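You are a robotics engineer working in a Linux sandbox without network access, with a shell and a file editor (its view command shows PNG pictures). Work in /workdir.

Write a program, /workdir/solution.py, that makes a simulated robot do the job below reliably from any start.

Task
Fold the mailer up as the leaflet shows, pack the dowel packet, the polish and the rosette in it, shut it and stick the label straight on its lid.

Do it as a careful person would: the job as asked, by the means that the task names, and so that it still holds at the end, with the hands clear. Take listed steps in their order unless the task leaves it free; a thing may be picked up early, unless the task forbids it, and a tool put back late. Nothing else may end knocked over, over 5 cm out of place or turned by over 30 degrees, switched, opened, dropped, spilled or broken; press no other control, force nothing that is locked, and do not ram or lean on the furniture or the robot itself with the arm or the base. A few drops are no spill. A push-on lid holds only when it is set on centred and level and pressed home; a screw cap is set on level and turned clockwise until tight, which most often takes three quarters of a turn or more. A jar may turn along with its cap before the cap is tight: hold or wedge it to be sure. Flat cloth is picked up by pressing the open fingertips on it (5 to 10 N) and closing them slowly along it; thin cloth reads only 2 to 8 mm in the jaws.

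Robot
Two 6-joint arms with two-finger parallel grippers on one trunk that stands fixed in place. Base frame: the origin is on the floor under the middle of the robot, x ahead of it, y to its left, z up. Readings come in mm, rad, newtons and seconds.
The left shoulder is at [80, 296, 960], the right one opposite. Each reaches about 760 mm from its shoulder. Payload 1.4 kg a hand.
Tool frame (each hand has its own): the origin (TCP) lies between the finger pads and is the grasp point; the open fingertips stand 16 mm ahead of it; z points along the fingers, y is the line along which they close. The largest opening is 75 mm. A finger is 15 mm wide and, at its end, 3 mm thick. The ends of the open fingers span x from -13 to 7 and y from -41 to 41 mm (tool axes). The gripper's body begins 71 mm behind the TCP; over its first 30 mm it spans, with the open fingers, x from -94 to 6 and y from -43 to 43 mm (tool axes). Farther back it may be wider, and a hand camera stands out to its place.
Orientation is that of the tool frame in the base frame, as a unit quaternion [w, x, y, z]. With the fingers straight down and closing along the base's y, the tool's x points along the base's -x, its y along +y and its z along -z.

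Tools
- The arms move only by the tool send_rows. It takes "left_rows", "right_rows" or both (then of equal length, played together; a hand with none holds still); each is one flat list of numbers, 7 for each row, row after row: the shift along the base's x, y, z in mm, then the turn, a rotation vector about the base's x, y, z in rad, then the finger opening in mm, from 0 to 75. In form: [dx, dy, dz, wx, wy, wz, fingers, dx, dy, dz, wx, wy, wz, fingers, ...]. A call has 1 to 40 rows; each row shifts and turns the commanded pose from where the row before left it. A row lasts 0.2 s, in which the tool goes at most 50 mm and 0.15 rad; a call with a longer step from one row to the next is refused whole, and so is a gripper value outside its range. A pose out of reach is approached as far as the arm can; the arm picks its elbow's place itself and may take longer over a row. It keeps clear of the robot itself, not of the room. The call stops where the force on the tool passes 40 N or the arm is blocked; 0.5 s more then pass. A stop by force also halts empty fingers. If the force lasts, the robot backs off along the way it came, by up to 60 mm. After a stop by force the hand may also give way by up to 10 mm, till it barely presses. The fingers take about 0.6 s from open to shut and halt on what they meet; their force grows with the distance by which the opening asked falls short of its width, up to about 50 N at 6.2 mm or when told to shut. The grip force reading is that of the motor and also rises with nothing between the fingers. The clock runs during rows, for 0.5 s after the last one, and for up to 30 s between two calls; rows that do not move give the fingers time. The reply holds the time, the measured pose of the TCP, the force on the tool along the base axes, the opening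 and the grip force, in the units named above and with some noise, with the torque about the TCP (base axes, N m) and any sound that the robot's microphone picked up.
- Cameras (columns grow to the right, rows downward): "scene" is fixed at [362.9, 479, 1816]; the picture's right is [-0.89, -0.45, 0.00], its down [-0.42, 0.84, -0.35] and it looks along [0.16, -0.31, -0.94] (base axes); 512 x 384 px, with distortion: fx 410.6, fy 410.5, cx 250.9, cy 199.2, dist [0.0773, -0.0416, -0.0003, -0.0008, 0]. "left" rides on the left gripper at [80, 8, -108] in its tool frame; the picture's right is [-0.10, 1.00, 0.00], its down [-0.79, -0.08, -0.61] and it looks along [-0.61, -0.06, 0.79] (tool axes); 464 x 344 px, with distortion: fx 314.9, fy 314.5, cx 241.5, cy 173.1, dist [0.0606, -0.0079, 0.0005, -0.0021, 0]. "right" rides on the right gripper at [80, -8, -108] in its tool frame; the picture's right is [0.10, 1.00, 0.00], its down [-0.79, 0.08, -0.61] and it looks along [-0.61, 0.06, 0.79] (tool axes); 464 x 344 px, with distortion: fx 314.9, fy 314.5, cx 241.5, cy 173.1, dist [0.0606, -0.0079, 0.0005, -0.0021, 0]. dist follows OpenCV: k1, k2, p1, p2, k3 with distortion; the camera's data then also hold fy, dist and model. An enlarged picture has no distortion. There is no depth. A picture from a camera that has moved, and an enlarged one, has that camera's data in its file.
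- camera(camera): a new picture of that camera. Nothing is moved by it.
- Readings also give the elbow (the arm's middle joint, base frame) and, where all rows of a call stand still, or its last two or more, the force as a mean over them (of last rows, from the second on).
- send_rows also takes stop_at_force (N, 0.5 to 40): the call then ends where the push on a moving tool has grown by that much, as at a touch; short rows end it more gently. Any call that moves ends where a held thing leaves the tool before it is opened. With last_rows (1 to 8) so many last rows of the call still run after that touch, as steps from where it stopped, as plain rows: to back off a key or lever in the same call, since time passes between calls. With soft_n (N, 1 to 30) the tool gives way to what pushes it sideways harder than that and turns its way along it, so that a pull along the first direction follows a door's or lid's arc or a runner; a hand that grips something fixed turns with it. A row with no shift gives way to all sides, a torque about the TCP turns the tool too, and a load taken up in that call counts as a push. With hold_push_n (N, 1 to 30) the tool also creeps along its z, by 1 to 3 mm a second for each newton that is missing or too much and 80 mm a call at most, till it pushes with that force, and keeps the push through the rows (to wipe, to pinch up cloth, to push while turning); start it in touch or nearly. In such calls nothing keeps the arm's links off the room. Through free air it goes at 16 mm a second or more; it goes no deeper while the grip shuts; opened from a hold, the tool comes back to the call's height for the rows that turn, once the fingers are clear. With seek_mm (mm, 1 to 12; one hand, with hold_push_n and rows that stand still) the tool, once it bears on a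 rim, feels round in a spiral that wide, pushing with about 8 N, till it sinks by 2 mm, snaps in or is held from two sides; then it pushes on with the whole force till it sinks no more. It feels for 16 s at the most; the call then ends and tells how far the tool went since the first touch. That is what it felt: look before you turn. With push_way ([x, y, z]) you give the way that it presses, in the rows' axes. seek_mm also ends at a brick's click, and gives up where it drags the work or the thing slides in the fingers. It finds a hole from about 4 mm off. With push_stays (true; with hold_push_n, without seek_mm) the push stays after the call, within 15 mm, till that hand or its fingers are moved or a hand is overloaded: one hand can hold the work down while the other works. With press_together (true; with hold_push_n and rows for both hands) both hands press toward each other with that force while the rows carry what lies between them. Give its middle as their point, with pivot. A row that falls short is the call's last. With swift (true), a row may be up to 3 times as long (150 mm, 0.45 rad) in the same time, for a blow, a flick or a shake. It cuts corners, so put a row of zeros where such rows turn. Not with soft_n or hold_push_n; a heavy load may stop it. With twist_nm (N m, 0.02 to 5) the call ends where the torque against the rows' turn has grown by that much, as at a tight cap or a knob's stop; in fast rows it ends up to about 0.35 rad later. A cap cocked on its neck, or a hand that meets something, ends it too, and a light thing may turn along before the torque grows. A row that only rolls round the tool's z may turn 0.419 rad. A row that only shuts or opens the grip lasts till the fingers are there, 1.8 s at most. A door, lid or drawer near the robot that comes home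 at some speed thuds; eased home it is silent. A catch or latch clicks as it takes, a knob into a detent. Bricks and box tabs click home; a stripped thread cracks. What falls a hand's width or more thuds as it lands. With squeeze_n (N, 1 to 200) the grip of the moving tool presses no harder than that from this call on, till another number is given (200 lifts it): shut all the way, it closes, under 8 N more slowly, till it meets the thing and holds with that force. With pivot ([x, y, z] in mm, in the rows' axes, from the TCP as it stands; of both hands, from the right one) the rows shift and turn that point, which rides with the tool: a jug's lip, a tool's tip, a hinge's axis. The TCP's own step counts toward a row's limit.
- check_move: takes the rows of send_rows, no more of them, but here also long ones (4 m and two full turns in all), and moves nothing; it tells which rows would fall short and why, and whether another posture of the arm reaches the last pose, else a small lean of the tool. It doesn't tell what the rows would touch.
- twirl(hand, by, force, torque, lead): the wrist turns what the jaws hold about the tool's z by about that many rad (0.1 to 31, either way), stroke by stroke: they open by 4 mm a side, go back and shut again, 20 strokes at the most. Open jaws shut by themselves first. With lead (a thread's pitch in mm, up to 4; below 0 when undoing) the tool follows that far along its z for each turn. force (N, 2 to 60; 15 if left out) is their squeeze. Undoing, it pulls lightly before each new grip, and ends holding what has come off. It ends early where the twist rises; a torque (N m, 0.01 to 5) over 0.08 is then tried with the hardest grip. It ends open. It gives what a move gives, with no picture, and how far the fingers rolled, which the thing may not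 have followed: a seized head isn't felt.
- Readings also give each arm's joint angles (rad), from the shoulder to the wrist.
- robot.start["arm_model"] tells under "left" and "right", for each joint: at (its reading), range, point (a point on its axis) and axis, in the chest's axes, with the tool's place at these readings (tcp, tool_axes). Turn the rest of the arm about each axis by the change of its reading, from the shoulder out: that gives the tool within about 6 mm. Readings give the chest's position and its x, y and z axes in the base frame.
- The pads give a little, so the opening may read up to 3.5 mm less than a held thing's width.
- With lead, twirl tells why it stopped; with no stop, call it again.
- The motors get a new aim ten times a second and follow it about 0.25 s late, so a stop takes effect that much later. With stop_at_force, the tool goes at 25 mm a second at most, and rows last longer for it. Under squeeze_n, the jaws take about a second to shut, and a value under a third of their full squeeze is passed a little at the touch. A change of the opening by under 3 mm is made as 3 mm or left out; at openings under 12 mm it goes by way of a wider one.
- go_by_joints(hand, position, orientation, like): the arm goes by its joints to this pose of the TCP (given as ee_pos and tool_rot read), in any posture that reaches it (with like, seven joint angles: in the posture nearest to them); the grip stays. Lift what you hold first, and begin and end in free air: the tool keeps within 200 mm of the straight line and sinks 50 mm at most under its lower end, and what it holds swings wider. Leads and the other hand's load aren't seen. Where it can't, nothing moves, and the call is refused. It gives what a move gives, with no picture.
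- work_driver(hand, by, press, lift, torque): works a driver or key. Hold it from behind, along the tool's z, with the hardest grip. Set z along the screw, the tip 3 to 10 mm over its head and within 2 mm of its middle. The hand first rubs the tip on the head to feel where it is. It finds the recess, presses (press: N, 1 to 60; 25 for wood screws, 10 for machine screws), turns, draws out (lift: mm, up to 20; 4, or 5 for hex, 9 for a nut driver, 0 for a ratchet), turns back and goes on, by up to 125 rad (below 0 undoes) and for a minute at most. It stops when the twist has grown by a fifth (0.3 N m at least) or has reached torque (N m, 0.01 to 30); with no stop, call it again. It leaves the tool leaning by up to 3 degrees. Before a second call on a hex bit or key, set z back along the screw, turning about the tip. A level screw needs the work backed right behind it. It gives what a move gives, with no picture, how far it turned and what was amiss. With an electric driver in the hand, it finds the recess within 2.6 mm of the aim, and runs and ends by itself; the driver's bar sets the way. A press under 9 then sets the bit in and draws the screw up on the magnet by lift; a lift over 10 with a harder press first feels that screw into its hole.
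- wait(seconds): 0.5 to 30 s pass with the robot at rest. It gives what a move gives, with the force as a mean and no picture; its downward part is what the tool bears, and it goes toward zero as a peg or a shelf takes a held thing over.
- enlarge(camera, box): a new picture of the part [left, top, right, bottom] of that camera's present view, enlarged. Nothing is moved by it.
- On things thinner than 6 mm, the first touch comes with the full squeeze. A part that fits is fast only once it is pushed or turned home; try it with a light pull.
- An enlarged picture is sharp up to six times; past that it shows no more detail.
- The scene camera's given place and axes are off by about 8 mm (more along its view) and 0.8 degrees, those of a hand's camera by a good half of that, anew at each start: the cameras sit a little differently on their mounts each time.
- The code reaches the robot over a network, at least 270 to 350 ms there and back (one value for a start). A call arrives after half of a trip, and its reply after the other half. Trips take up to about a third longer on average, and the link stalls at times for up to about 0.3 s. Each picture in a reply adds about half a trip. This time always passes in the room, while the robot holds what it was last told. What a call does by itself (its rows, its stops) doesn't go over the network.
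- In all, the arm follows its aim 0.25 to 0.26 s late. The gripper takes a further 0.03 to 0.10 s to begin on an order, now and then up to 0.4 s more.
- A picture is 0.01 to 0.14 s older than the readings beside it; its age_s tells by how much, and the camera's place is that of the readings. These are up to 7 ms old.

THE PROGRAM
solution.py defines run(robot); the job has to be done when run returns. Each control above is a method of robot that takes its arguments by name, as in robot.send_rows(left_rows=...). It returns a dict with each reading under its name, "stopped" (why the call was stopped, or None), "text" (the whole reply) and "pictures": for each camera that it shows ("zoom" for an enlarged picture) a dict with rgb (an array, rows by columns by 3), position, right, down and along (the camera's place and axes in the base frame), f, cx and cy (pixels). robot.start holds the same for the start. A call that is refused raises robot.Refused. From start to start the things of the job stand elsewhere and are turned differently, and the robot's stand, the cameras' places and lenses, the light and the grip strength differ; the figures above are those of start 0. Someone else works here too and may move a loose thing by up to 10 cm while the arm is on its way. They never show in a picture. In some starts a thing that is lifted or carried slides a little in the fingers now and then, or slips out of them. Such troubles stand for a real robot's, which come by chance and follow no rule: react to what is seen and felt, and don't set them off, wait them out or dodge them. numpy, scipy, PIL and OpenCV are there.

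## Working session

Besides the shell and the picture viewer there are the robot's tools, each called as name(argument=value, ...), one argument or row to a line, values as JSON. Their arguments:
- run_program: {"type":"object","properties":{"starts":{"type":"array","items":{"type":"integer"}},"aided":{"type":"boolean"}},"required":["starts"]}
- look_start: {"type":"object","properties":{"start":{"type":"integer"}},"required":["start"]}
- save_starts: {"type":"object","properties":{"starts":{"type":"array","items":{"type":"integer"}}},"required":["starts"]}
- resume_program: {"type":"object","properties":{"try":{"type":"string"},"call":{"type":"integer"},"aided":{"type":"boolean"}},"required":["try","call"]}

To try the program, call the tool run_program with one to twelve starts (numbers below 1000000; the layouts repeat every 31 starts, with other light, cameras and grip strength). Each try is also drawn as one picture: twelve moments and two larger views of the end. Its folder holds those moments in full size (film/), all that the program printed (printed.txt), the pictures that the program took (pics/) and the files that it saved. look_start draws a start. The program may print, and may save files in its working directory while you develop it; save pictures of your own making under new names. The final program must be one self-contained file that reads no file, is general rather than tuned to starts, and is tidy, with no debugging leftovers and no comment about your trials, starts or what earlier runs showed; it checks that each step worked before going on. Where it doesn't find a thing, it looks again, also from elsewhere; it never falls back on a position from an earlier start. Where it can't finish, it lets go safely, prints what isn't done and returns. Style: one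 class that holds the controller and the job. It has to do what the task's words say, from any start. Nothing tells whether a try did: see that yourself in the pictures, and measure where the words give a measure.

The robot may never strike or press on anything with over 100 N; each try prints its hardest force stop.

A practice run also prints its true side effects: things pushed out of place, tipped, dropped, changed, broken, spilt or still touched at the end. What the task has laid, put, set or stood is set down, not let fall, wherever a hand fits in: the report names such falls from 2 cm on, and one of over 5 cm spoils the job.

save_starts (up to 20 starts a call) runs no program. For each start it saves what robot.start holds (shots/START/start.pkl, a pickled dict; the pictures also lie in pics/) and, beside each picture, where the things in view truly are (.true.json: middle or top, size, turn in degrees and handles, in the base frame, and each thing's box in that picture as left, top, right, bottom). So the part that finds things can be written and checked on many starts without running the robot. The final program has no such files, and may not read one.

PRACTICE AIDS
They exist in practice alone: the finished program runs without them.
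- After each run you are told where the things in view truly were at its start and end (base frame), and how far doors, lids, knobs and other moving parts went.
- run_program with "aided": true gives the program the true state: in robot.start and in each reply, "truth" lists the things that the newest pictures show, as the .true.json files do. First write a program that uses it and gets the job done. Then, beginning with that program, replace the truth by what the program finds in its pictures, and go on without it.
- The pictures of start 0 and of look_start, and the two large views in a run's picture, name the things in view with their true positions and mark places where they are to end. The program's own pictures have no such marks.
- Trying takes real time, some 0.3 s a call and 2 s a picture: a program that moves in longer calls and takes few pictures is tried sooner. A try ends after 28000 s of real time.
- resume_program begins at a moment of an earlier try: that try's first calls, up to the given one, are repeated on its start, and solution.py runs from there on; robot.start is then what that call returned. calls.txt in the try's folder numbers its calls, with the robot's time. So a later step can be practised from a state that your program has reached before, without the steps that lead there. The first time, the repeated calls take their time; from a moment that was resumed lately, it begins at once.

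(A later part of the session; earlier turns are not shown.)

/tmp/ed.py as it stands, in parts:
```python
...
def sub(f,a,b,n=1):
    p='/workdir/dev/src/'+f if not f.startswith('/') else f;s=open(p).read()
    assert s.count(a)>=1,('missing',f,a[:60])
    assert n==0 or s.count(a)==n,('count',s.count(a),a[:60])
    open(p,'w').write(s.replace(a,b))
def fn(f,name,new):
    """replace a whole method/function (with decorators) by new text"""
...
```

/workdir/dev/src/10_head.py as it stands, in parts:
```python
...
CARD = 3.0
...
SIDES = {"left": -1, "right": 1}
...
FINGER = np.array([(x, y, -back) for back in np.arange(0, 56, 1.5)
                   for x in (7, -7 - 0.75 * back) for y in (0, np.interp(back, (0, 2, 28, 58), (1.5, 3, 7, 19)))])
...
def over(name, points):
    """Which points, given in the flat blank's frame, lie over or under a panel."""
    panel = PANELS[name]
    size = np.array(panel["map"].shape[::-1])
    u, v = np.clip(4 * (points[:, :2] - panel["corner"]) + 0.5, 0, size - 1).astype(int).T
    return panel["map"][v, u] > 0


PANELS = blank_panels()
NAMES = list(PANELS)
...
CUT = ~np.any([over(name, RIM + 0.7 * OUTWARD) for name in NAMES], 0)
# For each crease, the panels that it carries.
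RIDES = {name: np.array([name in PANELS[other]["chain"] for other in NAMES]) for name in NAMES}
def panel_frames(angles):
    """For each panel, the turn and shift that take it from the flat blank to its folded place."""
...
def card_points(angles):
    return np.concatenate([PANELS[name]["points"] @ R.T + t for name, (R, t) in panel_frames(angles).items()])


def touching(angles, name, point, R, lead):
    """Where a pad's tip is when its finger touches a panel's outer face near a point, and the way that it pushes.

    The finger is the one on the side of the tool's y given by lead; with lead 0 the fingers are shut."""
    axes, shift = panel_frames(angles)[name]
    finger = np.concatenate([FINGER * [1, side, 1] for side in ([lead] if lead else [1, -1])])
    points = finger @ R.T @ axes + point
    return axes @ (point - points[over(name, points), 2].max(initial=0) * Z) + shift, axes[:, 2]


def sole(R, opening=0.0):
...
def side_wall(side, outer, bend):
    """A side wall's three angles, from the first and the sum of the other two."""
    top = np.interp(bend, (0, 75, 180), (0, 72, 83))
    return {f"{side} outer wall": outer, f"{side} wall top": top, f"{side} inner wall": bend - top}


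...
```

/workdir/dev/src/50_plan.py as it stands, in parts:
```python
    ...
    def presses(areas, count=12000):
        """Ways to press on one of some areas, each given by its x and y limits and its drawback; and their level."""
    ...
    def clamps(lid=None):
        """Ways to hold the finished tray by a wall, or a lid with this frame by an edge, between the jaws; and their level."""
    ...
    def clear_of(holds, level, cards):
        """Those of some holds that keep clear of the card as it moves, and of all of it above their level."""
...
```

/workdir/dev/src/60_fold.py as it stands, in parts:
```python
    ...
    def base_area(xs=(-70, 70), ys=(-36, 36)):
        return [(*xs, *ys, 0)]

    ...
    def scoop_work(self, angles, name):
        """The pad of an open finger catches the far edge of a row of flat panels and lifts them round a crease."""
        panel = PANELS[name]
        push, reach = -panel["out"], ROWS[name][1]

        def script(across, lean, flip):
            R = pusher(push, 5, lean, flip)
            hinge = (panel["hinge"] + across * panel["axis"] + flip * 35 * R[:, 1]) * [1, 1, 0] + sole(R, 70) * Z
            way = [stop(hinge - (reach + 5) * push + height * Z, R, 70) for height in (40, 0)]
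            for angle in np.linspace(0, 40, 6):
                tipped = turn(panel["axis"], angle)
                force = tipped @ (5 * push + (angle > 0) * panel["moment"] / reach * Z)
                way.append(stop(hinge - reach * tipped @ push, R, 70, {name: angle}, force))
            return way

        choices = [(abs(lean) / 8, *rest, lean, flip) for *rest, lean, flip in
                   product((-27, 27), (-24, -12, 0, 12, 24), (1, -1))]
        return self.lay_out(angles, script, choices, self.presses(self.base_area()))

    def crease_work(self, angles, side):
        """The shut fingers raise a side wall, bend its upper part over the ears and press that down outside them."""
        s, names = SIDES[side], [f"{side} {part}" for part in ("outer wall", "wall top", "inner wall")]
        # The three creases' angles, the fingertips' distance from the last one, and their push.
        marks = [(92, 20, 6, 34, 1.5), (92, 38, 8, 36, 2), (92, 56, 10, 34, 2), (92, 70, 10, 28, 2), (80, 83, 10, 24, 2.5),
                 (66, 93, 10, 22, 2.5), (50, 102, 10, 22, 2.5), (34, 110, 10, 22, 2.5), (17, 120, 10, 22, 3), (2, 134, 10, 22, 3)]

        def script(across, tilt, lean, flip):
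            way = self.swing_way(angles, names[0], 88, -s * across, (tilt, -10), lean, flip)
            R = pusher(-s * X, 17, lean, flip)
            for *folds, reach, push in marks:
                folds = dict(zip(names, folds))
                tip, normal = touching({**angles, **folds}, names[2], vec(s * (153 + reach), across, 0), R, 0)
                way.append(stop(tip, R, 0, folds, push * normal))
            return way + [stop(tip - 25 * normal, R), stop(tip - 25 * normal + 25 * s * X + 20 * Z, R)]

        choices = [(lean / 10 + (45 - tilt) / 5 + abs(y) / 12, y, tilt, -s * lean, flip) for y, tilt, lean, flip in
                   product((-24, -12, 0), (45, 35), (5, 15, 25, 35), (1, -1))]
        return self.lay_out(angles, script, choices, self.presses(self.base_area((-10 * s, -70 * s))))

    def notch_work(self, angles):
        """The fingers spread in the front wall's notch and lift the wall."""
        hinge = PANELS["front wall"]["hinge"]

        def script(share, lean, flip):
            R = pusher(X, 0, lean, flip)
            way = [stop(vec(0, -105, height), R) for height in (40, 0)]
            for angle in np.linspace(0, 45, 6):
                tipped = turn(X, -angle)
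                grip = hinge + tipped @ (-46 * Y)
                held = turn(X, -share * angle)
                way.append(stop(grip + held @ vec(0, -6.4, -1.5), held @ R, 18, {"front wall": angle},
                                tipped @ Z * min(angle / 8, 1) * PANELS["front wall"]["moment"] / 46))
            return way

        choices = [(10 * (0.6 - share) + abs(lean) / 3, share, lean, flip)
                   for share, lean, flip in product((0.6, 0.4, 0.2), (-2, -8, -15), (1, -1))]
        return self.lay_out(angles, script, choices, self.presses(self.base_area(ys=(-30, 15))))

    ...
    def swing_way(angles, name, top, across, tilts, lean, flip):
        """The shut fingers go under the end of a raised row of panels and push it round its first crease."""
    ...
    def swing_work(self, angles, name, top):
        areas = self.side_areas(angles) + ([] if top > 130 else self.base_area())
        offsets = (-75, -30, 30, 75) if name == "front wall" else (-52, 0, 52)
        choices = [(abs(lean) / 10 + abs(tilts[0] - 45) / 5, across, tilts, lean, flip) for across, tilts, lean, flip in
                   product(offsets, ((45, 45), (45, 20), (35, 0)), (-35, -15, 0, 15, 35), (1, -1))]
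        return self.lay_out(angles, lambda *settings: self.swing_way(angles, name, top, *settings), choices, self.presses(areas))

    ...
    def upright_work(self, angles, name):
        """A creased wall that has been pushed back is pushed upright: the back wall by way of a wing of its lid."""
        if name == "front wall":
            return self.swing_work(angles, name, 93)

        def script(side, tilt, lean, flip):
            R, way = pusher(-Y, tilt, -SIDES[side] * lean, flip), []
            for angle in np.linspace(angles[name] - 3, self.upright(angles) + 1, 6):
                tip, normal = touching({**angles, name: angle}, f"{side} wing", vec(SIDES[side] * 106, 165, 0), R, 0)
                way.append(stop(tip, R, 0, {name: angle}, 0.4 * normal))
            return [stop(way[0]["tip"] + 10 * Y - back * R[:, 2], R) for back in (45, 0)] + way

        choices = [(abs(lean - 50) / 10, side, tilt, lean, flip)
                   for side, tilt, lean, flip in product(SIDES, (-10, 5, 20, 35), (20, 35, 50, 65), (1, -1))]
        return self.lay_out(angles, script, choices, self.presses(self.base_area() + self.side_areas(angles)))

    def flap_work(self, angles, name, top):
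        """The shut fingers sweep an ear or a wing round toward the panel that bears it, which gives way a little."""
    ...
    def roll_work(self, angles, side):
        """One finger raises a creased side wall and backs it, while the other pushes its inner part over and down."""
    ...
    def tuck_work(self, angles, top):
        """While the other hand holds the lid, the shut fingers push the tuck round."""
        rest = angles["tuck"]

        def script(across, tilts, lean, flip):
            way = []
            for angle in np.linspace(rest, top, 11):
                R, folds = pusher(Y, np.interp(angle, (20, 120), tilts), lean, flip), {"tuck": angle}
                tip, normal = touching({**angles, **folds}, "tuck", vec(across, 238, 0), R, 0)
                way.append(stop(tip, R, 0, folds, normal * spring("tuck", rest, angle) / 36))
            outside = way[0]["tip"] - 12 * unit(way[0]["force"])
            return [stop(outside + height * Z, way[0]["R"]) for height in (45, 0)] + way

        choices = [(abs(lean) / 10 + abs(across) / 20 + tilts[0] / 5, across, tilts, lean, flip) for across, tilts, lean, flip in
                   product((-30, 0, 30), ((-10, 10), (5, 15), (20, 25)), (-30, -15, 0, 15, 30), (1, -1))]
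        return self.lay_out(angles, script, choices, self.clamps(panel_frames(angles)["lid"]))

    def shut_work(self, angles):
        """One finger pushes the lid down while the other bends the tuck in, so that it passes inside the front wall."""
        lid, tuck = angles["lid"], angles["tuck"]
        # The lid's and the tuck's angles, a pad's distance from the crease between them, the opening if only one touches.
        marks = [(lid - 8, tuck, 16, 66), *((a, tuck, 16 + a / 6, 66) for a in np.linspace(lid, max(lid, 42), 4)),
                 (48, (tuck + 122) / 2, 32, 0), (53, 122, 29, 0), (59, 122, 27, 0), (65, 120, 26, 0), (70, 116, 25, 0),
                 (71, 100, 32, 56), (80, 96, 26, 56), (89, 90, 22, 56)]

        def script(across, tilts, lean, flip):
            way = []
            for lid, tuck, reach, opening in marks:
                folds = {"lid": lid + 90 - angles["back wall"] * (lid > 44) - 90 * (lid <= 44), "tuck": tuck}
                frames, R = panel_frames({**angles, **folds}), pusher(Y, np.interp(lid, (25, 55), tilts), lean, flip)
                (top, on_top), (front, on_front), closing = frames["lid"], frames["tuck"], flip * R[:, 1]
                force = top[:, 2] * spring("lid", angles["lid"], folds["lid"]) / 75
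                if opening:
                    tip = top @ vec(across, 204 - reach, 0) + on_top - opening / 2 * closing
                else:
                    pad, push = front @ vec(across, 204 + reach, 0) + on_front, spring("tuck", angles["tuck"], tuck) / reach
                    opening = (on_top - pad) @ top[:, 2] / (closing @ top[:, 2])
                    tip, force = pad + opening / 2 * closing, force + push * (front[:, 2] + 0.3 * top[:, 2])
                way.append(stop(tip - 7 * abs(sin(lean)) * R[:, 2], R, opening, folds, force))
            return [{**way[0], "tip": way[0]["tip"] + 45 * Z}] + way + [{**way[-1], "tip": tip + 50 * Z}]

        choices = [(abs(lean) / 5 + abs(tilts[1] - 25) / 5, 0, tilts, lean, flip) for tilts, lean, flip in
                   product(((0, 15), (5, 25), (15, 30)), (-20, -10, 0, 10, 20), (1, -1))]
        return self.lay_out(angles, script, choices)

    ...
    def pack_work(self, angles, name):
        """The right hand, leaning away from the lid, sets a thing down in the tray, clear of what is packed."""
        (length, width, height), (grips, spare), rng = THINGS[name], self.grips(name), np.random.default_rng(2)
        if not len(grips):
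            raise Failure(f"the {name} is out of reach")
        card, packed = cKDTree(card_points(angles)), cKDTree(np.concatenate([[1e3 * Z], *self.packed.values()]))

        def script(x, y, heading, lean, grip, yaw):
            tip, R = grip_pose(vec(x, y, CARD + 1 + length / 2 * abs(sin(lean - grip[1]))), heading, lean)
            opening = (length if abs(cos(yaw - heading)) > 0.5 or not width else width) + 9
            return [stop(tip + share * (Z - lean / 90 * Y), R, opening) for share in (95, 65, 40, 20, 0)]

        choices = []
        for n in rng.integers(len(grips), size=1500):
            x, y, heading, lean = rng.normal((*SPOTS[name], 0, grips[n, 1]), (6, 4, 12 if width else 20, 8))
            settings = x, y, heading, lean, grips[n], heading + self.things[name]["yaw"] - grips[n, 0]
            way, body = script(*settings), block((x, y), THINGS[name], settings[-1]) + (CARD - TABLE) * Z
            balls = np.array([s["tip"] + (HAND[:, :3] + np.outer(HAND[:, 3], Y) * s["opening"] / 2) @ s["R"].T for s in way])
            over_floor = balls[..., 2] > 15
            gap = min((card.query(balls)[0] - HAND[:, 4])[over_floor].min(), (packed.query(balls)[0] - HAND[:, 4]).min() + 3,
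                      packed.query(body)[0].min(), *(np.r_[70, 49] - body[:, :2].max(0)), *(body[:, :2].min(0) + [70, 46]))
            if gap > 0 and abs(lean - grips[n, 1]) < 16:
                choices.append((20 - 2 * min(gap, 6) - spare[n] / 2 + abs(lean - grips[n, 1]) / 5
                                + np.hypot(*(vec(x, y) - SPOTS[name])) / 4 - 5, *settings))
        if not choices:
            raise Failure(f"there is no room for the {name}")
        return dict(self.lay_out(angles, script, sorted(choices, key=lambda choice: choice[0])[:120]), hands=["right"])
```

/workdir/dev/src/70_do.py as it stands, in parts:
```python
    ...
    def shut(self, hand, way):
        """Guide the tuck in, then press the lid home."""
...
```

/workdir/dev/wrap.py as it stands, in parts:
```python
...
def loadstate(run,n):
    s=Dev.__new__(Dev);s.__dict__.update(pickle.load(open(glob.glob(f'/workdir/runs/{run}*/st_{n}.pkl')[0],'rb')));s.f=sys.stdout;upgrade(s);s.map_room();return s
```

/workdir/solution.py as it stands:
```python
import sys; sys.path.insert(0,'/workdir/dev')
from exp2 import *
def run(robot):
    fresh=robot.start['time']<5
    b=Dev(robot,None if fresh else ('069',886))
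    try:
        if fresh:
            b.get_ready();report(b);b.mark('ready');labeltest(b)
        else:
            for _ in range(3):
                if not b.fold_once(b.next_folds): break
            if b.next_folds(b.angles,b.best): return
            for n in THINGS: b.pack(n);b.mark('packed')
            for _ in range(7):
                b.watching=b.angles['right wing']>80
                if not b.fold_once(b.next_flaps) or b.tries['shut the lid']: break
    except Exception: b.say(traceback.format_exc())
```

```bash
cd /workdir; for r in 033 034 040 044 047; do echo == $r; cat runs/${r}_start20/solution.py | head -40; cut -c1-200 runs/${r}_start20/log.txt | head -30; done
```

```text
== 033
import sys; sys.path.insert(0,'/workdir/dev')
from wrap import *
def touch(b,h,p,R,op):
    b.go(h,*b.at(p+40*Z,R,op)[:3]);b.move(h,b.at(p+8*Z),step=6,exact=.6)
    for z in (3,1,-.5,-2,-3.5,-5,-7):
        b.move(h,b.at(p+z*Z),step=3,rest=1)
        if b.force(h)[2]>3.: break
    z=b.tip(h)[2];b.move(h,b.at(p+(z-1)*Z));b.st(h,'touch');return z
def run(robot):
    b=Dev(robot,('026',55));h='left';M=box_frame(b.place)[0]
    b.move('right',b.at(vec(50,35,3),force=-20*Z),rest=1)
    for depth in (4,6.5,9):
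        p=vec(0,-103.8-7+depth,0);R=pusher(X,0,-3,-1)
        z=touch(b,h,p,R,0);b.zoomed=b.look(h,[170,110,310,215])
        b.move(h,b.at(p+(z-1)*Z,opening=10),b.at(p+(z-1)*Z,opening=14),b.at(p+(z-1)*Z,opening=18),rest=3);b.st(h,'spread');b.say('grip',b.now[h+'_grip_force']);b.look(h,[170,110,310,215])
        for a in (8,16,24,32):
            b.move(h,b.at(p+vec(0,50*(1-cos(a)),z+50*sin(a)),force=min(a/6,2+a/16)*vec(0,sin(a),cos(a))),step=4,rest=1);b.st(h,a);b.say('grip',b.now[h+'_grip_force'])
        b.look(h);b.say(b.tang());ok=b.truth['mailer front wall']['now']>10
        if ok: b.move(h,b.at(p+vec(0,2,z+14)),step=4)
        b.move(h,(None,None,0),rest=2);b.lift_off(h);b.look(h);b.say('rest',b.tang());b.mark()
        if ok: break
    p=vec(-202-7.5,0,0);R=pusher(Y,0,0,-1)
    for flip in (-1,1):
        try:
            R=pusher(Y,0,0,flip);b.inverse(h,*b.at(p,R)[:2]);b.say('flip',flip,R[:,0]);break
        except Failure: pass
    z=touch(b,h,p-2*X,R,26)
    b.move(h,b.at(p+z*Z,force=1.5*X-.5*Z),rest=1);b.st(h,'against')
    b.move(h,b.at(p+z*Z,opening=13,force=1.5*X-.5*Z),rest=3);b.st(h,'pinch');b.say('grip',b.now[h+'_grip_force']);b.look(h,[170,110,310,215])
    for a in (8,16,24,32,40):
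        b.move(h,b.at(p+vec(109*(1-cos(a)),0,z+109*sin(a)),force=vec(sin(a),0,cos(a))*a/30),step=4,rest=1);b.st(h,a)
    b.look(h);b.say(b.tang());b.mark()
[67] touch l tipM [-0.7, -107.6, 0.0] err [-0.7, -0.8, 1.3] rerr 0.3 F [-1.4, 3.1, 7.8] g 0.0
[69] spread l tipM [-2.2, -107.9, 0.3] err [-2.2, -1.1, 1.5] rerr 0.6 F [-2.1, 2.2, 6.4] g 14.9
[69] grip 0.0
[71] 8 l tipM [-3.4, -109.0, 1.7] err [-3.4, -2.6, -5.1] rerr 0.9 F [-0.5, 0.2, -4.2] g 14.9
[71] grip 0.0
[72] 16 l tipM [-4.1, -108.3, 7.7] err [-4.1, -3.4, -5.9] rerr 0.9 F [-0.3, -0.4, -5.0] g 15.2
[72] grip 0.0
[73] 24 l tipM [-2.5, -107.4, 14.6] err [-2.5, -4.9, -5.5] rerr 1.1 F [-1.8, -1.2, -5.9] g 15.5
[73] grip 0.0
[74] 32 l tipM [-2.4, -105.5, 20.9] err [-2.4, -6.3, -5.3] rerr 1.4 F [0.5, -2.5, -5.1] g 15.5
[74] grip 0.0
[75] rfe=0 fw=9 row=0 lfe=0 bw=4 low=0 lbe=0
[78] rest rfe=0 row=1 rbe=1 low=0 lbe=0 l=0
[78] MARK  t 190.1
[88] touch l tipM [0.1, -104.5, -0.1] err [0.1, -0.2, 0.9] rerr 0.1 F [-0.6, -2.5, 2.4] g 0.0
[90] spread l tipM [-0.9, -104.6, 0.1] err [-0.9, -0.3, 1.1] rerr 0.5 F [-0.9, -2.1, 2.1] g 13.9
[90] grip 0.1
[92] 8 l tipM [-0.5, -105.7, 2.0] err [-0.5, -1.8, -5.0] rerr 0.7 F [1.0, 1.0, -4.8] g 13.9
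[92] grip 0.1
[93] 16 l tipM [-0.7, -105.2, 7.9] err [-0.7, -2.9, -5.9] rerr 0.7 F [0.6, -0.4, -6.1] g 13.9
[93] grip 0.0
[94] 24 l tipM [-1.1, -103.8, 14.9] err [-1.1, -3.8, -5.5] rerr 0.9 F [1.4, -0.4, -6.2] g 13.9
[94] grip 0.0
[95] 32 l tipM [-1.3, -101.9, 21.0] err [-1.3, -5.2, -5.5] rerr 1.1 F [0.9, -1.6, -5.7] g 14.3
[95] grip 0.1
[96] rfe=0 fw=6 row=1 rbe=1 bw=5 low=0 lwt=0 lbe=0 l=0
[99] rest rfe=0 fw=0 row=0 rwt=0 riw=0 rbe=1 low=0 lwt=0 lbe=0 l=0
[99] MARK  t 224.4
[106] touch l tipM [-1.6, -102.6, -0.0] err [-1.6, -0.8, 0.9] rerr 0.2 F [-2.5, 0.5, 5.3] g 0.0
[108] spread l tipM [0.8, -102.9, 0.1] err [0.8, -1.2, 1.1] rerr 0.6 F [-0.5, 1.3, 4.9] g 13.3
== 034
import sys; sys.path.insert(0,'/workdir/dev')
from exp import *
def run(robot):
    b=Dev(robot,('026',55));h='left';M=box_frame(b.place)[0];name='front wall'
    R=M.T@b.goal('right')[1];b.say('holder z',R[:,2]*100)
    b.lift_off('right');b.hold_down('right',vec(55,-5,3),R);b.move('right',b.at(vec(55,-5,3),force=-25*Z),rest=1);b.st('right')
    p=vec(0,-103.8-7+6,0);R=pusher(X,0,-3,-1)
    z=touch(b,h,p,R,0)
    b.move(h,b.at(p+(z-1)*Z,opening=10),b.at(p+(z-1)*Z,opening=14),b.at(p+(z-1)*Z,opening=18),rest=3);b.st(h,'spread')
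    for a in (8,16,24,32,40,32,24,16):
        b.move(h,b.at(p+vec(0,47*(1-cos(a)),z+47*sin(a)),force=min(a/5,2+a/12)*vec(0,sin(a),cos(a))),step=4,rest=1);b.look(h);b.say(a,b.tip(h),'load',load(b,h),'F',b.force(h)@M,b.width(h),b.tang())
    b.move(h,b.at(p+vec(0,2,z+13)),step=4)
    b.move(h,(None,None,0),rest=2);b.lift_off(h);b.look(h);b.say('rest',b.tang());b.mark()
[55] holder z [-45.6, -31.7, -83.2]
[61]  r tipM [59.9, -9.8, -7.0] err [4.9, -4.8, -10.0] rerr 1.6 F [-1.4, 1.0, 27.4] g 0.0
[71] touch l tipM [0.6, -104.8, -0.0] err [0.6, 0.0, 1.0] rerr 0.1 F [-0.4, -2.1, 0.9] g 0.0
[72] spread l tipM [-0.0, -106.5, 0.5] err [-0.0, -1.7, 1.5] rerr 0.5 F [1.0, -1.8, 0.5] g 13.6
[74] 8 [-0.4, -106.8, 2.2] load [-0.1, 0.6, 4.5] F [-0.0, 1.0, -4.0] 13.9 fw=1
[76] 16 [-0.9, -106.2, 6.5] load [-0.2, 1.3, 7.1] F [-0.6, -0.2, -6.5] 13.9 fw=6
[78] 24 [1.0, -104.8, 17.6] load [0.0, 1.9, 5.7] F [-0.3, -1.1, -1.2] 17.4 
[80] 32 [2.6, -81.3, 34.3] load [0.1, 0.4, 0.4] F [-0.6, -0.8, -0.9] 17.4 
[82] 40 [3.6, -69.9, 40.6] load [-0.0, 0.3, 0.0] F [-1.0, -3.2, -0.2] 17.4 
[84] 32 [2.3, -77.4, 35.8] load [0.4, -0.0, -0.5] F [0.3, 0.2, 0.2] 17.4 
[86] 24 [2.1, -88.6, 28.1] load [-0.6, 0.2, -0.0] F [-0.3, 0.5, 0.9] 17.4 
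[88] 16 [0.8, -94.4, 21.6] load [-0.3, -0.1, -0.6] F [1.3, 0.3, 0.9] 17.4 
[92] rest 
[92] MARK  t 213.8
== 040
import sys; sys.path.insert(0,'/workdir/dev')
from exp import *
def run(robot):
    b=Dev(robot,('039',157));b.verbose=1
    try:
        g=b.handles()[0];h='right'
        for g in b.handles():
            M,o=box_frame(b.place)
            if b.solve(h,o+M@g['tip'],M@g['R'])[1]>.2: break
        b.go(h,*b.at(g['tip']+45*Z,g['R'],0)[:3])
        b.take_notch(h,g['tip'],18)
        p=vec(0,-130,25);b.move(h,b.at(g['tip']+25*Z,None,0),b.at(p),exact=.8)
        for d in (Z,-Z,-Z,Z,X,-X,-X,X,Y,-Y,-Y,Y):
            p=p+8*d;b.say(d);b.move(h,b.at(p),step=4,rest=1)
        for d in (Z,Z,Z,Z,-Z,-Z,-Z,-Z):
            p=p+30*d;b.say(d);b.move(h,b.at(p),step=5,rest=1)
        b.call('wait',seconds=2);b.st(h)
    except Exception: b.say(traceback.format_exc())
[158] r 9 dq -10.21 21.12 -3.62 -3.50 -13.63 -16.90 | lag -0.57  0.42  0.00  0.06 -0.87 -1.27 | e -0.12 -0.51  0.36  1.50 -0.33 -0.90 | lo -0.45 -2.04 -0.36 hi  0.34  0.93  1.53 [2.8, 6.0, -3.7]
[159] r 8 dq -0.05  1.40  6.39 -6.01 -0.37 -0.40 | lag -0.61  0.91  0.71 -0.94 -0.51 -0.90 | e -0.16 -0.02 -0.82  0.51  0.05 -0.59 | lo -0.45 -2.04 -0.36 hi  0.34  0.93  1.53 [-2.7, -1.4, -3.4]
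[160] r 4 dq -0.06 -0.17  0.25  0.11  0.02 -0.63 | lag -0.66  1.08 -1.53  0.86 -0.52 -0.86 | e -0.10  0.16 -1.17  0.52  0.03  0.04 | lo -0.56 -2.04 -0.36 hi  0.34  0.91  0.71 [-2.4, -2.8, -3.2]
[161] r 4 dq -0.05  0.13 -2.43  1.39  0.00 -0.06 | lag -0.61  1.11 -0.26 -0.02 -0.53 -0.80 | e -0.05  0.02  1.27 -0.88  0.02  0.10 | lo -0.56 -2.04 -1.53 hi  0.34  1.08  0.71 [1.2, 3.1, 5.2]
[162] r 4 dq  0.04  0.53  1.37 -1.10  0.00 -0.00 | lag -0.60  0.58  0.71 -0.83 -0.53 -0.80 | e -0.09 -0.51 -0.00  0.11  0.02  0.10 | lo -0.56 -2.04 -0.36 hi  0.34  1.11  0.71 [-1.2, -0.9, -4.0]
[163] r 4 dq -0.03 -0.10  0.34 -0.17 -0.01  0.01 | lag -0.61  0.68  0.62 -1.27 -0.52 -0.80 | e -0.05  0.06 -0.09 -0.44  0.03  0.10 | lo -0.56 -2.04 -0.36 hi  0.34  0.58  0.71 [-1.4, -1.7, 0.5]
[164] r 4 dq -0.03 -0.01 -0.08 -0.94  0.07 -0.00 | lag -0.53  0.74 -0.47 -0.77 -0.59 -0.80 | e -0.02  0.07 -0.11  0.50 -0.04  0.11 | lo -0.56 -2.04 -0.36 hi  0.34  0.68  0.62 [1.0, 1.6, -0.3]
[165] r 4 dq -0.02 -0.00 -0.52  0.33 -0.16 -0.12 | lag -0.51  0.81 -0.05  0.62 -0.43 -0.68 | e  0.01  0.07  0.42  0.28  0.12  0.23 | lo -0.56 -2.04 -0.47 hi  0.34  0.74  0.62 [1.7, 3.5, 1.7]
[166] r 4 dq -0.02  0.13 -0.12  0.95  0.18 -0.00 | lag -0.49  0.75  1.26 -0.05  0.98 -0.68 | e  0.02 -0.06  0.64 -0.67  0.15  0.23 | lo -0.56 -2.04 -0.36 hi  0.34  0.81  0.62 [0.1, 0.5, 2.2]
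[167] r 4 dq  0.31  0.55  0.01 -0.66 -0.18  0.12 | lag -0.20  1.81  2.58 -2.52 -0.75 -0.01 | e -0.29 -0.41  0.71 -0.40  0.33  0.11 | lo -0.56 -2.04 -0.36 hi  0.34  0.75  1.26 [-2.4, 2.3, -0.5]
[167] touch r tipM [-2.4, -104.7, -0.5] err [-2.4, 2.3, -0.5] rerr 0.5 F [-0.2, -1.5, 7.5] g 0.0
[168] r 5 dq  0.14  1.12 -2.52  1.98 -0.01  0.29 | lag  0.84  1.46 -0.05 -3.10 -1.22  0.71 | e  0.25 -0.01  0.21 -0.86  0.32  0.28 | lo -0.56 -2.04 -0.36 hi  0.34  0.75  1.26 [-0.3, -2.9, 1.3]
[168] in r tipM [-0.3, -104.9, 0.8] err [-0.3, -2.9, 1.3] rerr 0.7 F [-1.0, -5.1, 3.2] g 0.0
[169] r 11 dq  0.09 -0.84  1.20 -0.37 -0.64  0.18 | lag -0.21 -0.73  1.38 -2.53  0.21 -0.21 | e  0.10  0.37 -0.29 -0.91  0.96  0.05 | lo -0.56 -2.04 -0.36 hi  0.34  0.75  1.26 [-4.0, -2.6, 2.3]
[169] spread r tipM [-4.0, -105.6, 1.8] err [-4.0, -2.6, 2.3] rerr 1.3 F [-0.5, -1.4, 0.7] g 13.6
[170] r 8 dq -2.07 -8.24 11.81 -3.60  1.21 -1.60 | lag -0.40 -2.91  1.78 -1.24  0.74 -0.82 | e  0.16 -0.87  0.52 -0.47 -0.14 -0.13 | lo -0.56 -2.04 -0.36 hi  0.34  0.75  1.26 [0.3, -2.7, -4.1]
[171] r 4 dq  0.66 -0.01  0.25 -0.60 -0.16 -0.17 | lag  0.25 -2.91  1.79 -1.11 -0.61 -0.64 | e -0.09 -0.87  0.26  0.13 -0.18  0.04 | lo -0.40 -2.04 -0.36 hi  0.34  0.75  1.53 [-0.4, -0.7, -5.4]
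[172] r 4 dq -0.39 -0.10  0.19  0.41 -0.12  0.00 | lag -0.51 -2.81  1.60  0.18 -0.67 -0.65 | e -0.11 -0.77  0.07 -0.16 -0.06  0.03 | lo -0.40 -2.04 -0.36 hi  0.25  0.75  1.53 [-1.8, -2.2, -5.1]
[173] r 4 dq -0.01 -0.02 -0.02 -0.29  0.01 -0.00 | lag -0.60 -2.79  1.62 -1.09 -0.68 -0.64 | e -0.09 -0.75  0.09  0.01 -0.07  0.04 | lo -0.51 -2.04 -0.36 hi  0.25  0.75  1.53 [-1.3, -1.5, -5.1]
[173] [0.0, 0.0, 1.0]
[174] r 4 dq -0.08 -0.38 -1.22  1.57 -0.13  0.00 | lag -0.58 -3.10  0.28  0.16 -0.55 -0.65 | e -0.03 -1.06  0.64 -0.18  0.06  0.02 | lo -0.56 -2.04 -0.36 hi  0.25  0.75  1.53 [-0.5, -0.4, -5.4]
[174] [-0.0, -0.0, -1.0]
[175] r 5 dq  0.02  0.00  1.03 -1.21 -0.06  0.00 | lag -0.58  0.55  1.80 -1.45 -0.49 -0.65 | e -0.03 -0.20  0.27 -0.35  0.12  0.03 | lo -0.56 -2.04 -0.36 hi  0.25  0.75  1.53 [-0.8, -0.3, -0.3]
[175] [-0.0, -0.0, -1.0]
[176] r 4 dq  0.02  0.21  1.01 -1.48  0.32 -0.01 | lag -0.58  1.07  1.29 -1.20  0.75 -0.64 | e -0.03  0.32 -0.24 -0.10  0.00  0.06 | lo -0.56 -2.04 -0.36 hi  0.25  0.75  1.53 [-0.6, -0.5, 1.6]
[176] [0.0, 0.0, 1.0]
[177] r 5 dq -0.06 -0.14 -0.84  1.10  0.16  0.00 | lag -0.50 -2.48 -0.35  0.49  0.59 -0.64 | e  0.01 -0.44  0.01  0.15 -0.15  0.04 | lo -0.56 -2.04 -0.36 hi  0.25  0.75  1.53 [0.1, -1.0, -3.2]
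[177] [1.0, 0.0, 0.0]
[178] r 5 dq -0.91  0.56 -1.95  0.80 -0.58 -0.28 | lag -0.47  1.06 -0.58  0.71 -0.43 -0.88 | e  0.09  0.31 -0.22  0.37  0.28 -0.50 | lo -0.56 -2.04 -0.36 hi  0.25  0.75  1.53 [0.1, 1.3, 1.1]
[178] [-1.0, -0.0, -0.0]
== 044
import sys; sys.path.insert(0,'/workdir/dev')
from exp import *
def run(robot):
    b=Dev(robot,('043',309))
    try:
        b.angles['lid']=6.;b.angles['back wall']=0.
        b.park(*SIDES);b.check(guesses(lid=(0,6,12)));b.mark()
        w=b.notch_work(b.angles);plan=b.choose(w,b.place)
        if not plan: plan=b.relocate([w]);b.mark()
        b.carry_out(plan,b.lift_by_notch)
        b.check(guesses(**{'front wall':range(0,50,5)}));b.mark()
    except Exception: b.say(traceback.format_exc())
[314] judge 69.7 287 62 91
[314] seen [472.7, 76.1, -21.1] l=7 | true rbe=0 l=6 t=0 (([475.0, 84.0, 743.0], -20.0), ([474.0, 80.0, 742.0], -20.0)) 4.6
[314] MARK  t 795.0
[314] best 50.0 1 120
[314] target [442.7, 16.1, 16.4] ('right', 6, array([442.70837675,  16.08425756,  16.41478805]))
[322] touch r tipM [0.3, -106.2, -1.0] err [0.3, -0.2, -1.0] rerr 0.4 F [0.6, 0.3, 8.6] g 0.0
[323] in r tipM [-0.5, -105.2, -0.2] err [-0.5, -2.6, 0.8] rerr 0.5 F [-0.9, -5.1, 4.8] g 0.0
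[324] spread r tipM [7.4, -104.3, 0.6] err [7.4, -1.8, 1.6] rerr 1.7 F [0.9, -2.3, 7.6] g 17.4
[327] judge 78.3 309 0 0
[327] seen [477.0, 79.5, -19.5] l=6 | true rfe=0 fw=0 lfe=0 rbe=0 l=6 (([477.0, 86.0, 743.0], -19.0), ([475.0, 82.0, 742.0], -19.0)) 3.7
[327] target [442.7, 16.1, 16.4] ('right', 6, array([447.00521424,  19.48020176,  17.95974162]))
[332] touch r tipM [-0.5, -107.2, -0.7] err [-0.5, -1.2, -0.7] rerr 0.6 F [0.5, 2.0, 9.0] g 0.0
[333] in r tipM [-2.2, -106.2, -0.2] err [-2.2, -3.7, 0.5] rerr 0.9 F [-1.1, -5.0, 5.4] g 0.0
[334] spread r tipM [7.5, -105.2, 0.8] err [7.5, -2.7, 1.4] rerr 1.6 F [2.2, -0.2, 8.4] g 17.7
[337] judge 74.3 288 0 0
[337] seen [479.0, 81.3, -17.8] l=6 | true rfe=0 lfe=0 rbe=0 bw=0 (([478.0, 86.0, 743.0], -17.0), ([477.0, 82.0, 742.0], -17.0)) 3.1
[337] target [442.7, 16.1, 16.4] ('right', 6, array([448.95280315,  21.30647729,  19.68915555]))
[344] touch r tipM [1.2, -104.7, -0.9] err [1.2, 1.3, -0.9] rerr 0.4 F [0.6, 1.4, 9.2] g 0.0
[345] in r tipM [-0.7, -103.9, -0.0] err [-0.7, -1.4, 0.9] rerr 0.6 F [-0.0, -4.5, 5.0] g 0.0
[346] spread r tipM [7.8, -102.4, 0.9] err [7.8, 0.1, 1.7] rerr 1.5 F [2.3, 1.4, 10.2] g 17.1
[349] judge 61.2 330 0 0
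[349] seen [481.9, 84.9, -16.0] l=6 | true rfe=0 lfe=0 rbe=0 (([481.0, 89.0, 743.0], -15.0), ([480.0, 85.0, 742.0], -15.0)) 3.4
[349] target [442.7, 16.1, 16.4] ('right', 6, array([436.87636254,   9.90717482,  14.00256117]))
[354] touch r tipM [-2.1, -105.3, -0.7] err [-2.1, 0.7, -0.7] rerr 0.4 F [-1.1, -1.3, 8.5] g 0.0
[355] in r tipM [-1.2, -105.4, -0.1] err [-1.2, -2.8, 0.6] rerr 0.6 F [-1.2, -4.0, 6.1] g 0.0
[356] spread r tipM [9.0, -104.7, 1.0] err [9.0, -2.1, 1.7] rerr 1.9 F [2.6, 0.1, 7.9] g 18.0
[359] judge 76.3 287 0 0
[359] seen [486.0, 84.8, -14.2] l=6 | true rfe=0 lfe=0 rbe=0 bw=0 (([484.0, 91.0, 743.0], -14.0), ([483.0, 87.0, 742.0], -14.0)) 3.7
[359] target [442.7, 16.1, 16.4] ('right', 6, array([440.98935998,   9.83826215,  15.80034609]))
[367] touch r tipM [0.7, -106.7, -0.7] err [0.7, -0.7, -0.7] rerr 0.5 F [-0.3, -1.0, 9.2] g 0.0
== 047
import sys; sys.path.insert(0,'/workdir/dev')
from exp import *
def run(robot):
    b=Dev(robot,('044',314))
    try:
        w=b.notch_work(b.angles);p=b.choose(w,b.place)
        b.carry_out(p,b.lift_by_notch);b.angles['front wall']=25
        b.check(guesses(**{'front wall':range(0,35,5)}));b.mark()
    except Exception: b.say(traceback.format_exc())
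[314] plan left (2.6666666666666665, 0.6, -8, -1) -8.7 [-65.4, 10.8, 6.6] [0.6, 0.4, -0.7] [-0.8, 0.2, -0.6] 0.0 1.0
[322] hold r tipM [-67.5, 8.0, 0.2] err [-2.1, -2.8, -6.5] rerr 1.2 F [-0.3, 0.7, 14.1] g 0.0
[324] refine [0.9, 1.7, 0.2] 93.4 122 [0.6, 0.4, 0.1]
[330] touch l tipM [-0.9, -101.3, -0.1] err [-0.9, 3.7, -0.1] rerr 1.0 F [0.8, -0.1, 10.0] g 0.0
[332] spread l tipM [-0.3, -100.0, 0.5] err [-0.3, 5.0, 0.6] rerr 1.0 F [-0.7, -2.1, 9.3] g 13.0
[334] [9] plan [0.  0.5 2.9] extra [0. 0. 0.] l tipM [-0.9, -105.1, 7.2] err [-0.9, -1.6, -1.1] rerr 0.7 F [2.2, -1.0, -2.3] g 13.3
[335] [18] plan [0.  0.9 2.8] extra [-0.   0.3  0.3] l tipM [-0.5, -104.1, 12.4] err [-0.5, -2.2, -3.6] rerr 0.4 F [3.6, -2.8, -3.9] g 13.3
[336] [27] plan [0.  1.3 2.6] extra [-0.3  0.9  1.2] l tipM [2.0, -100.9, 18.8] err [2.0, -1.8, -4.5] rerr 0.9 F [3.9, -2.7, -6.0] g 13.3
[337] [36] plan [0.  1.7 2.4] extra [-0.9  1.6  2.3] l tipM [2.5, -95.8, 27.5] err [2.5, -0.5, -2.5] rerr 1.0 F [2.7, -3.8, -6.2] g 13.6
[338] [45] plan [0.  2.1 2.1] extra [-1.1  1.5  2.3] l tipM [3.6, -90.4, 35.8] err [3.6, 0.1, -0.4] rerr 0.9 F [-1.2, -4.8, -5.4] g 13.9
[339] [54] plan [0.  2.4 1.7] extra [-1.4  1.4  2.2] l tipM [3.3, -74.8, 51.1] err [3.3, 10.0, 9.7] rerr 0.9 F [-2.1, -0.5, 0.4] g 17.7
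[340] [54] plan [0.  2.4 1.7] extra [-0.6 -1.2  0. ] l tipM [4.0, -74.8, 53.2] err [4.0, 10.0, 11.8] rerr 1.1 F [1.5, 0.3, 0.1] g 17.7
[342] peek fw=7 row=0 lfe=1 bw=0 low=0 lbe=1 | in ([479.0, 94.0, 743.0], -17.0)
[348] judge 79.4 175 70 84
[348] seen [476.4, 88.3, -17.3] fw=7 l=6 | true fw=7 lfe=1 bw=0 low=0 lbe=1 l=6 (([479.0, 94.0, 743.0], -17.0), ([477.0, 90.0, 742.0], -17.0)) 3.0
[348] MARK  t 877.2
```

```bash
cd /workdir/dev; cp -r src /tmp/src_071; cat > /tmp/e.py <<'E'
from ed import *
H,P,F,D,J,I,V,A,N='10_head.py','50_plan.py','60_fold.py','70_do.py','80_job.py','45_inspect.py','30_vision.py','20_arm.py','40_find.py'
sub(H,'''# For each crease, the panels that it carries.''','''# The panel of each of the card's points.
SOURCE = np.repeat(np.arange(len(NAMES)), [len(PANELS[name]["points"]) for name in NAMES])
# For each crease, the panels that it carries.''')
fn(H,'touching','''
def touching(angles, name, point, R, lead):
    """Where a pad's tip is when its finger touches a panel's face near a point on it, and the way that it pushes.

    The finger is the one on the side of the tool's y given by lead; with lead 0 the fingers are shut."""
    (axes, shift), face = panel_frames(angles)[name], -1 if point[2] else 1
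    finger = np.concatenate([FINGER * [1, side, 1] for side in ([lead] if lead else [1, -1])]) @ R.T @ axes
    depth = (face * finger[over(name, finger + point), 2]).max(initial=0)
    return axes @ (point - face * depth * Z) + shift, face * axes[:, 2]
''')
fn(P,'lay_out','''
    def lay_out(self, angles, crease, script, choices, holds=None):
        """All ways to work on a crease, one for each (drawback, settings), and all holds for the other hand.

        Ways in which the fingers come near card that this crease does not carry count as worse."""
        ways = [script(*settings) for _, *settings in choices]
        cards = [card_points({**angles, **s["folds"]}) for s in ways[0]]
        work = {key: np.array([[s[key] for s in way] for way in ways], float) for key in ("tip", "R", "opening", "force")}
        gap = np.full(len(ways), 9.0)
        for i, card in enumerate(cards):
            card = cKDTree(card[~RIDES[crease][SOURCE] & (card[:, 2] > 2 * CARD)])
            for s in (1, -1):
                finger = FINGER * [1, s, 1] + work["opening"][:, i, None, None] * s * Y / 2
                finger = work["tip"][:, i, None] + finger @ work["R"][:, i].transpose(0, 2, 1)
                gap = np.minimum(gap, card.query(finger, distance_upper_bound=9)[0].min(1))
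        return dict(work, settings=choices, ways=ways, cards=[cKDTree(card) for card in cards], hands=list(SIDES), gap=gap,
                    cost=[choice[0] for choice in choices] + (9 - gap) ** 2, holds=holds and self.clear_of(*holds, cards))
''')
sub(F,'return self.lay_out(angles, script, choices, self.presses(self.base_area()))','return self.lay_out(angles, name, script, choices, self.presses(self.base_area()))')
sub(F,'return self.lay_out(angles, script, choices, self.presses(self.base_area((-10 * s, -70 * s))))','return self.lay_out(angles, names[0], script, choices, self.presses(self.base_area((-10 * s, -70 * s))))',2)
sub(F,'return self.lay_out(angles, script, choices, self.presses(self.base_area(ys','return self.lay_out(angles, "front wall", script, choices, self.presses(self.base_area(ys')
sub(F,'self.lay_out(angles, lambda *settings: self.swing_way(angles, name, top, *settings), choices','self.lay_out(angles, name, partial(self.swing_way, angles, name, top), choices')
sub(F,'return self.lay_out(angles, script, choices, self.presses(self.base_area() + self','return self.lay_out(angles, name, script, choices, self.presses(self.base_area() + self')
sub(F,'return self.lay_out(angles, script, choices,\n','return self.lay_out(angles, name, script, choices,\n')
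sub(F,'self.lay_out(angles, script, choices, self.clamps(panel','self.lay_out(angles, "tuck", script, choices, self.clamps(panel')
sub(F,'return self.lay_out(angles, script, choices)','return self.lay_out(angles, "lid", script, choices)')
sub(F,'self.lay_out(angles, script, sorted','self.lay_out(angles, "base", script, sorted')
E
./r.sh /tmp/e.py; sh build.sh; cat > /tmp/x.py <<'E'
from off import *
def show(w,pred=lambda s:True,n=40):
    print('   n',len(w['gap']),'gap<4',(w['gap']<4).sum(),'<7',(w['gap']<7).sum(),'free',(w['gap']>=9).sum())
    for s,g in zip(w['settings'],w['gap']):
        if pred(s): print('     ',s,g.round(1))
b=loadstate('069',886);a=b.angles
t=time.time();w=b.roll_work(a,'right');print('roll',time.time()-t);show(w,lambda s:s[2]==45)
b=loadstate('069',818);a=b.angles
w=b.crease_work(a,'right');print('crease');show(w,lambda s:s[2]==45 and s[1]==0)
b=loadstate('051',504);a=b.angles
for e in ('left front ear','right back ear'): print(e);show(b.flap_work(a,e,158),lambda s:False)
b=loadstate('069',886);a={**b.angles,**side_wall('right',89,179),**side_wall('left',89,179),'right back ear':90,'right front ear':90}
print('tuck');show(b.tuck_work(a,160),lambda s:False)
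a['tuck']=94
print('wing');show(b.flap_work(a,'left wing',168),lambda s:False)
a['left wing']=a['right wing']=97
print('shut');show(b.shut_work(a),lambda s:s[3]==0)
E
./r.sh /tmp/x.py; grep -h "plan " ../runs/05[1-3]*/log.txt | grep -v extra | cut -c1-90
```

```text
roll 3.0706849098205566
   n 64 gap<4 64 <7 64 free 0
      (2.5, -24, 45, -5, 1) 1.1
      (2.5, -24, 45, -5, -1) 0.9
      (3.5, -24, 45, -15, 1) 1.3
      (3.5, -24, 45, -15, -1) 0.9
      (4.5, -24, 45, -25, 1) 1.1
      (4.5, -24, 45, -25, -1) 0.5
      (5.5, -24, 45, -35, 1) 0.4
      (5.5, -24, 45, -35, -1) 0.6
      (1.5, -12, 45, -5, 1) 1.2
      (1.5, -12, 45, -5, -1) 1.8
      (2.5, -12, 45, -15, 1) 1.6
      (2.5, -12, 45, -15, -1) 0.9
      (3.5, -12, 45, -25, 1) 1.4
      (3.5, -12, 45, -25, -1) 0.8
      (4.5, -12, 45, -35, 1) 1.5
      (4.5, -12, 45, -35, -1) 1.0
      (0.5, 0, 45, -5, 1) 0.4
      (0.5, 0, 45, -5, -1) 0.4
      (1.5, 0, 45, -15, 1) 0.2
      (1.5, 0, 45, -15, -1) 0.6
      (2.5, 0, 45, -25, 1) 0.1
      (2.5, 0, 45, -25, -1) 0.3
      (3.5, 0, 45, -35, 1) 0.5
      (3.5, 0, 45, -35, -1) 0.7
      (1.5, 12, 45, -5, 1) 0.4
      (1.5, 12, 45, -5, -1) 1.0
      (2.5, 12, 45, -15, 1) 0.5
      (2.5, 12, 45, -15, -1) 0.6
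      (3.5, 12, 45, -25, 1) 0.4
      (3.5, 12, 45, -25, -1) 0.3
      (4.5, 12, 45, -35, 1) 1.0
      (4.5, 12, 45, -35, -1) 0.7
crease
   n 48 gap<4 0 <7 0 free 32
      (0.5, 0, 45, -5, 1) 9.0
      (0.5, 0, 45, -5, -1) 9.0
      (1.5, 0, 45, -15, 1) 9.0
      (1.5, 0, 45, -15, -1) 9.0
      (2.5, 0, 45, -25, 1) 9.0
      (2.5, 0, 45, -25, -1) 9.0
      (3.5, 0, 45, -35, 1) 9.0
      (3.5, 0, 45, -35, -1) 9.0
left front ear
   n 160 gap<4 24 <7 39 free 109
right back ear
   n 160 gap<4 92 <7 108 free 46
tuck
   n 90 gap<4 13 <7 40 free 36
wing
   n 160 gap<4 89 <7 115 free 0
shut
   n 30 gap<4 0 <7 10 free 10
      (2.0, 0, (0, 15), 0, 1) 9.0
      (2.0, 0, (0, 15), 0, -1) 9.0
      (0.0, 0, (5, 25), 0, 1) 8.8
      (0.0, 0, (5, 25), 0, -1) 8.8
      (1.0, 0, (15, 30), 0, 1) 6.2
      (1.0, 0, (15, 30), 0, -1) 6.2
[504] plan left (3.833333333333333, 30, (15, 35), 90) -1.4 [177.0, -7.4, 3.1] [-0.0, -0.0,
[523] plan right (0.0, -52, (45, 45), 0, -1) 10.6 [170.8, -7.1, 5.6] [-0.3, -0.1, -0.9] [-
[552] plan right (0.5, 'left', -10, 45, -1) 11.4 [177.0, -7.4, 3.1] [-0.0, -0.0, -1.0] [-0
[582] plan right (1.3333333333333333, 55, (0, 30), 315) -1.7 [115.8, -5.0, 7.6] [-0.7, 0.0
[506] plan left (3.833333333333333, 30, (15, 35), 90) 6.6 [30.4, -6.9, 7.2] [-0.1, 0.6, -0
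[536] plan left (0.3333333333333333, 55, (0, 0), 180) 13.8 [38.4, -2.9, 4.5] [-0.2, 0.0, -
[562] plan right (3.033333333333333, 42, (15, 35), 90) 5.1 [-63.4, -2.7, 3.9] [-0.1, 0.0, 
[587] plan right (1.3333333333333333, 55, (0, 0), 315) 13.6 [-44.9, -3.4, 3.2] [0.0, 0.0, 
[613] plan left (0.0, 'left', -10, 50, -1) 11.9 [177.0, -7.4, 3.1] [-0.0, -0.0, -1.0] [-0.
[635] plan right (0.0, 30, (45, 45), 0, -1) 10.9 [-120.3, -8.4, 6.6] [0.5, -0.2, -0.9] [-0
```

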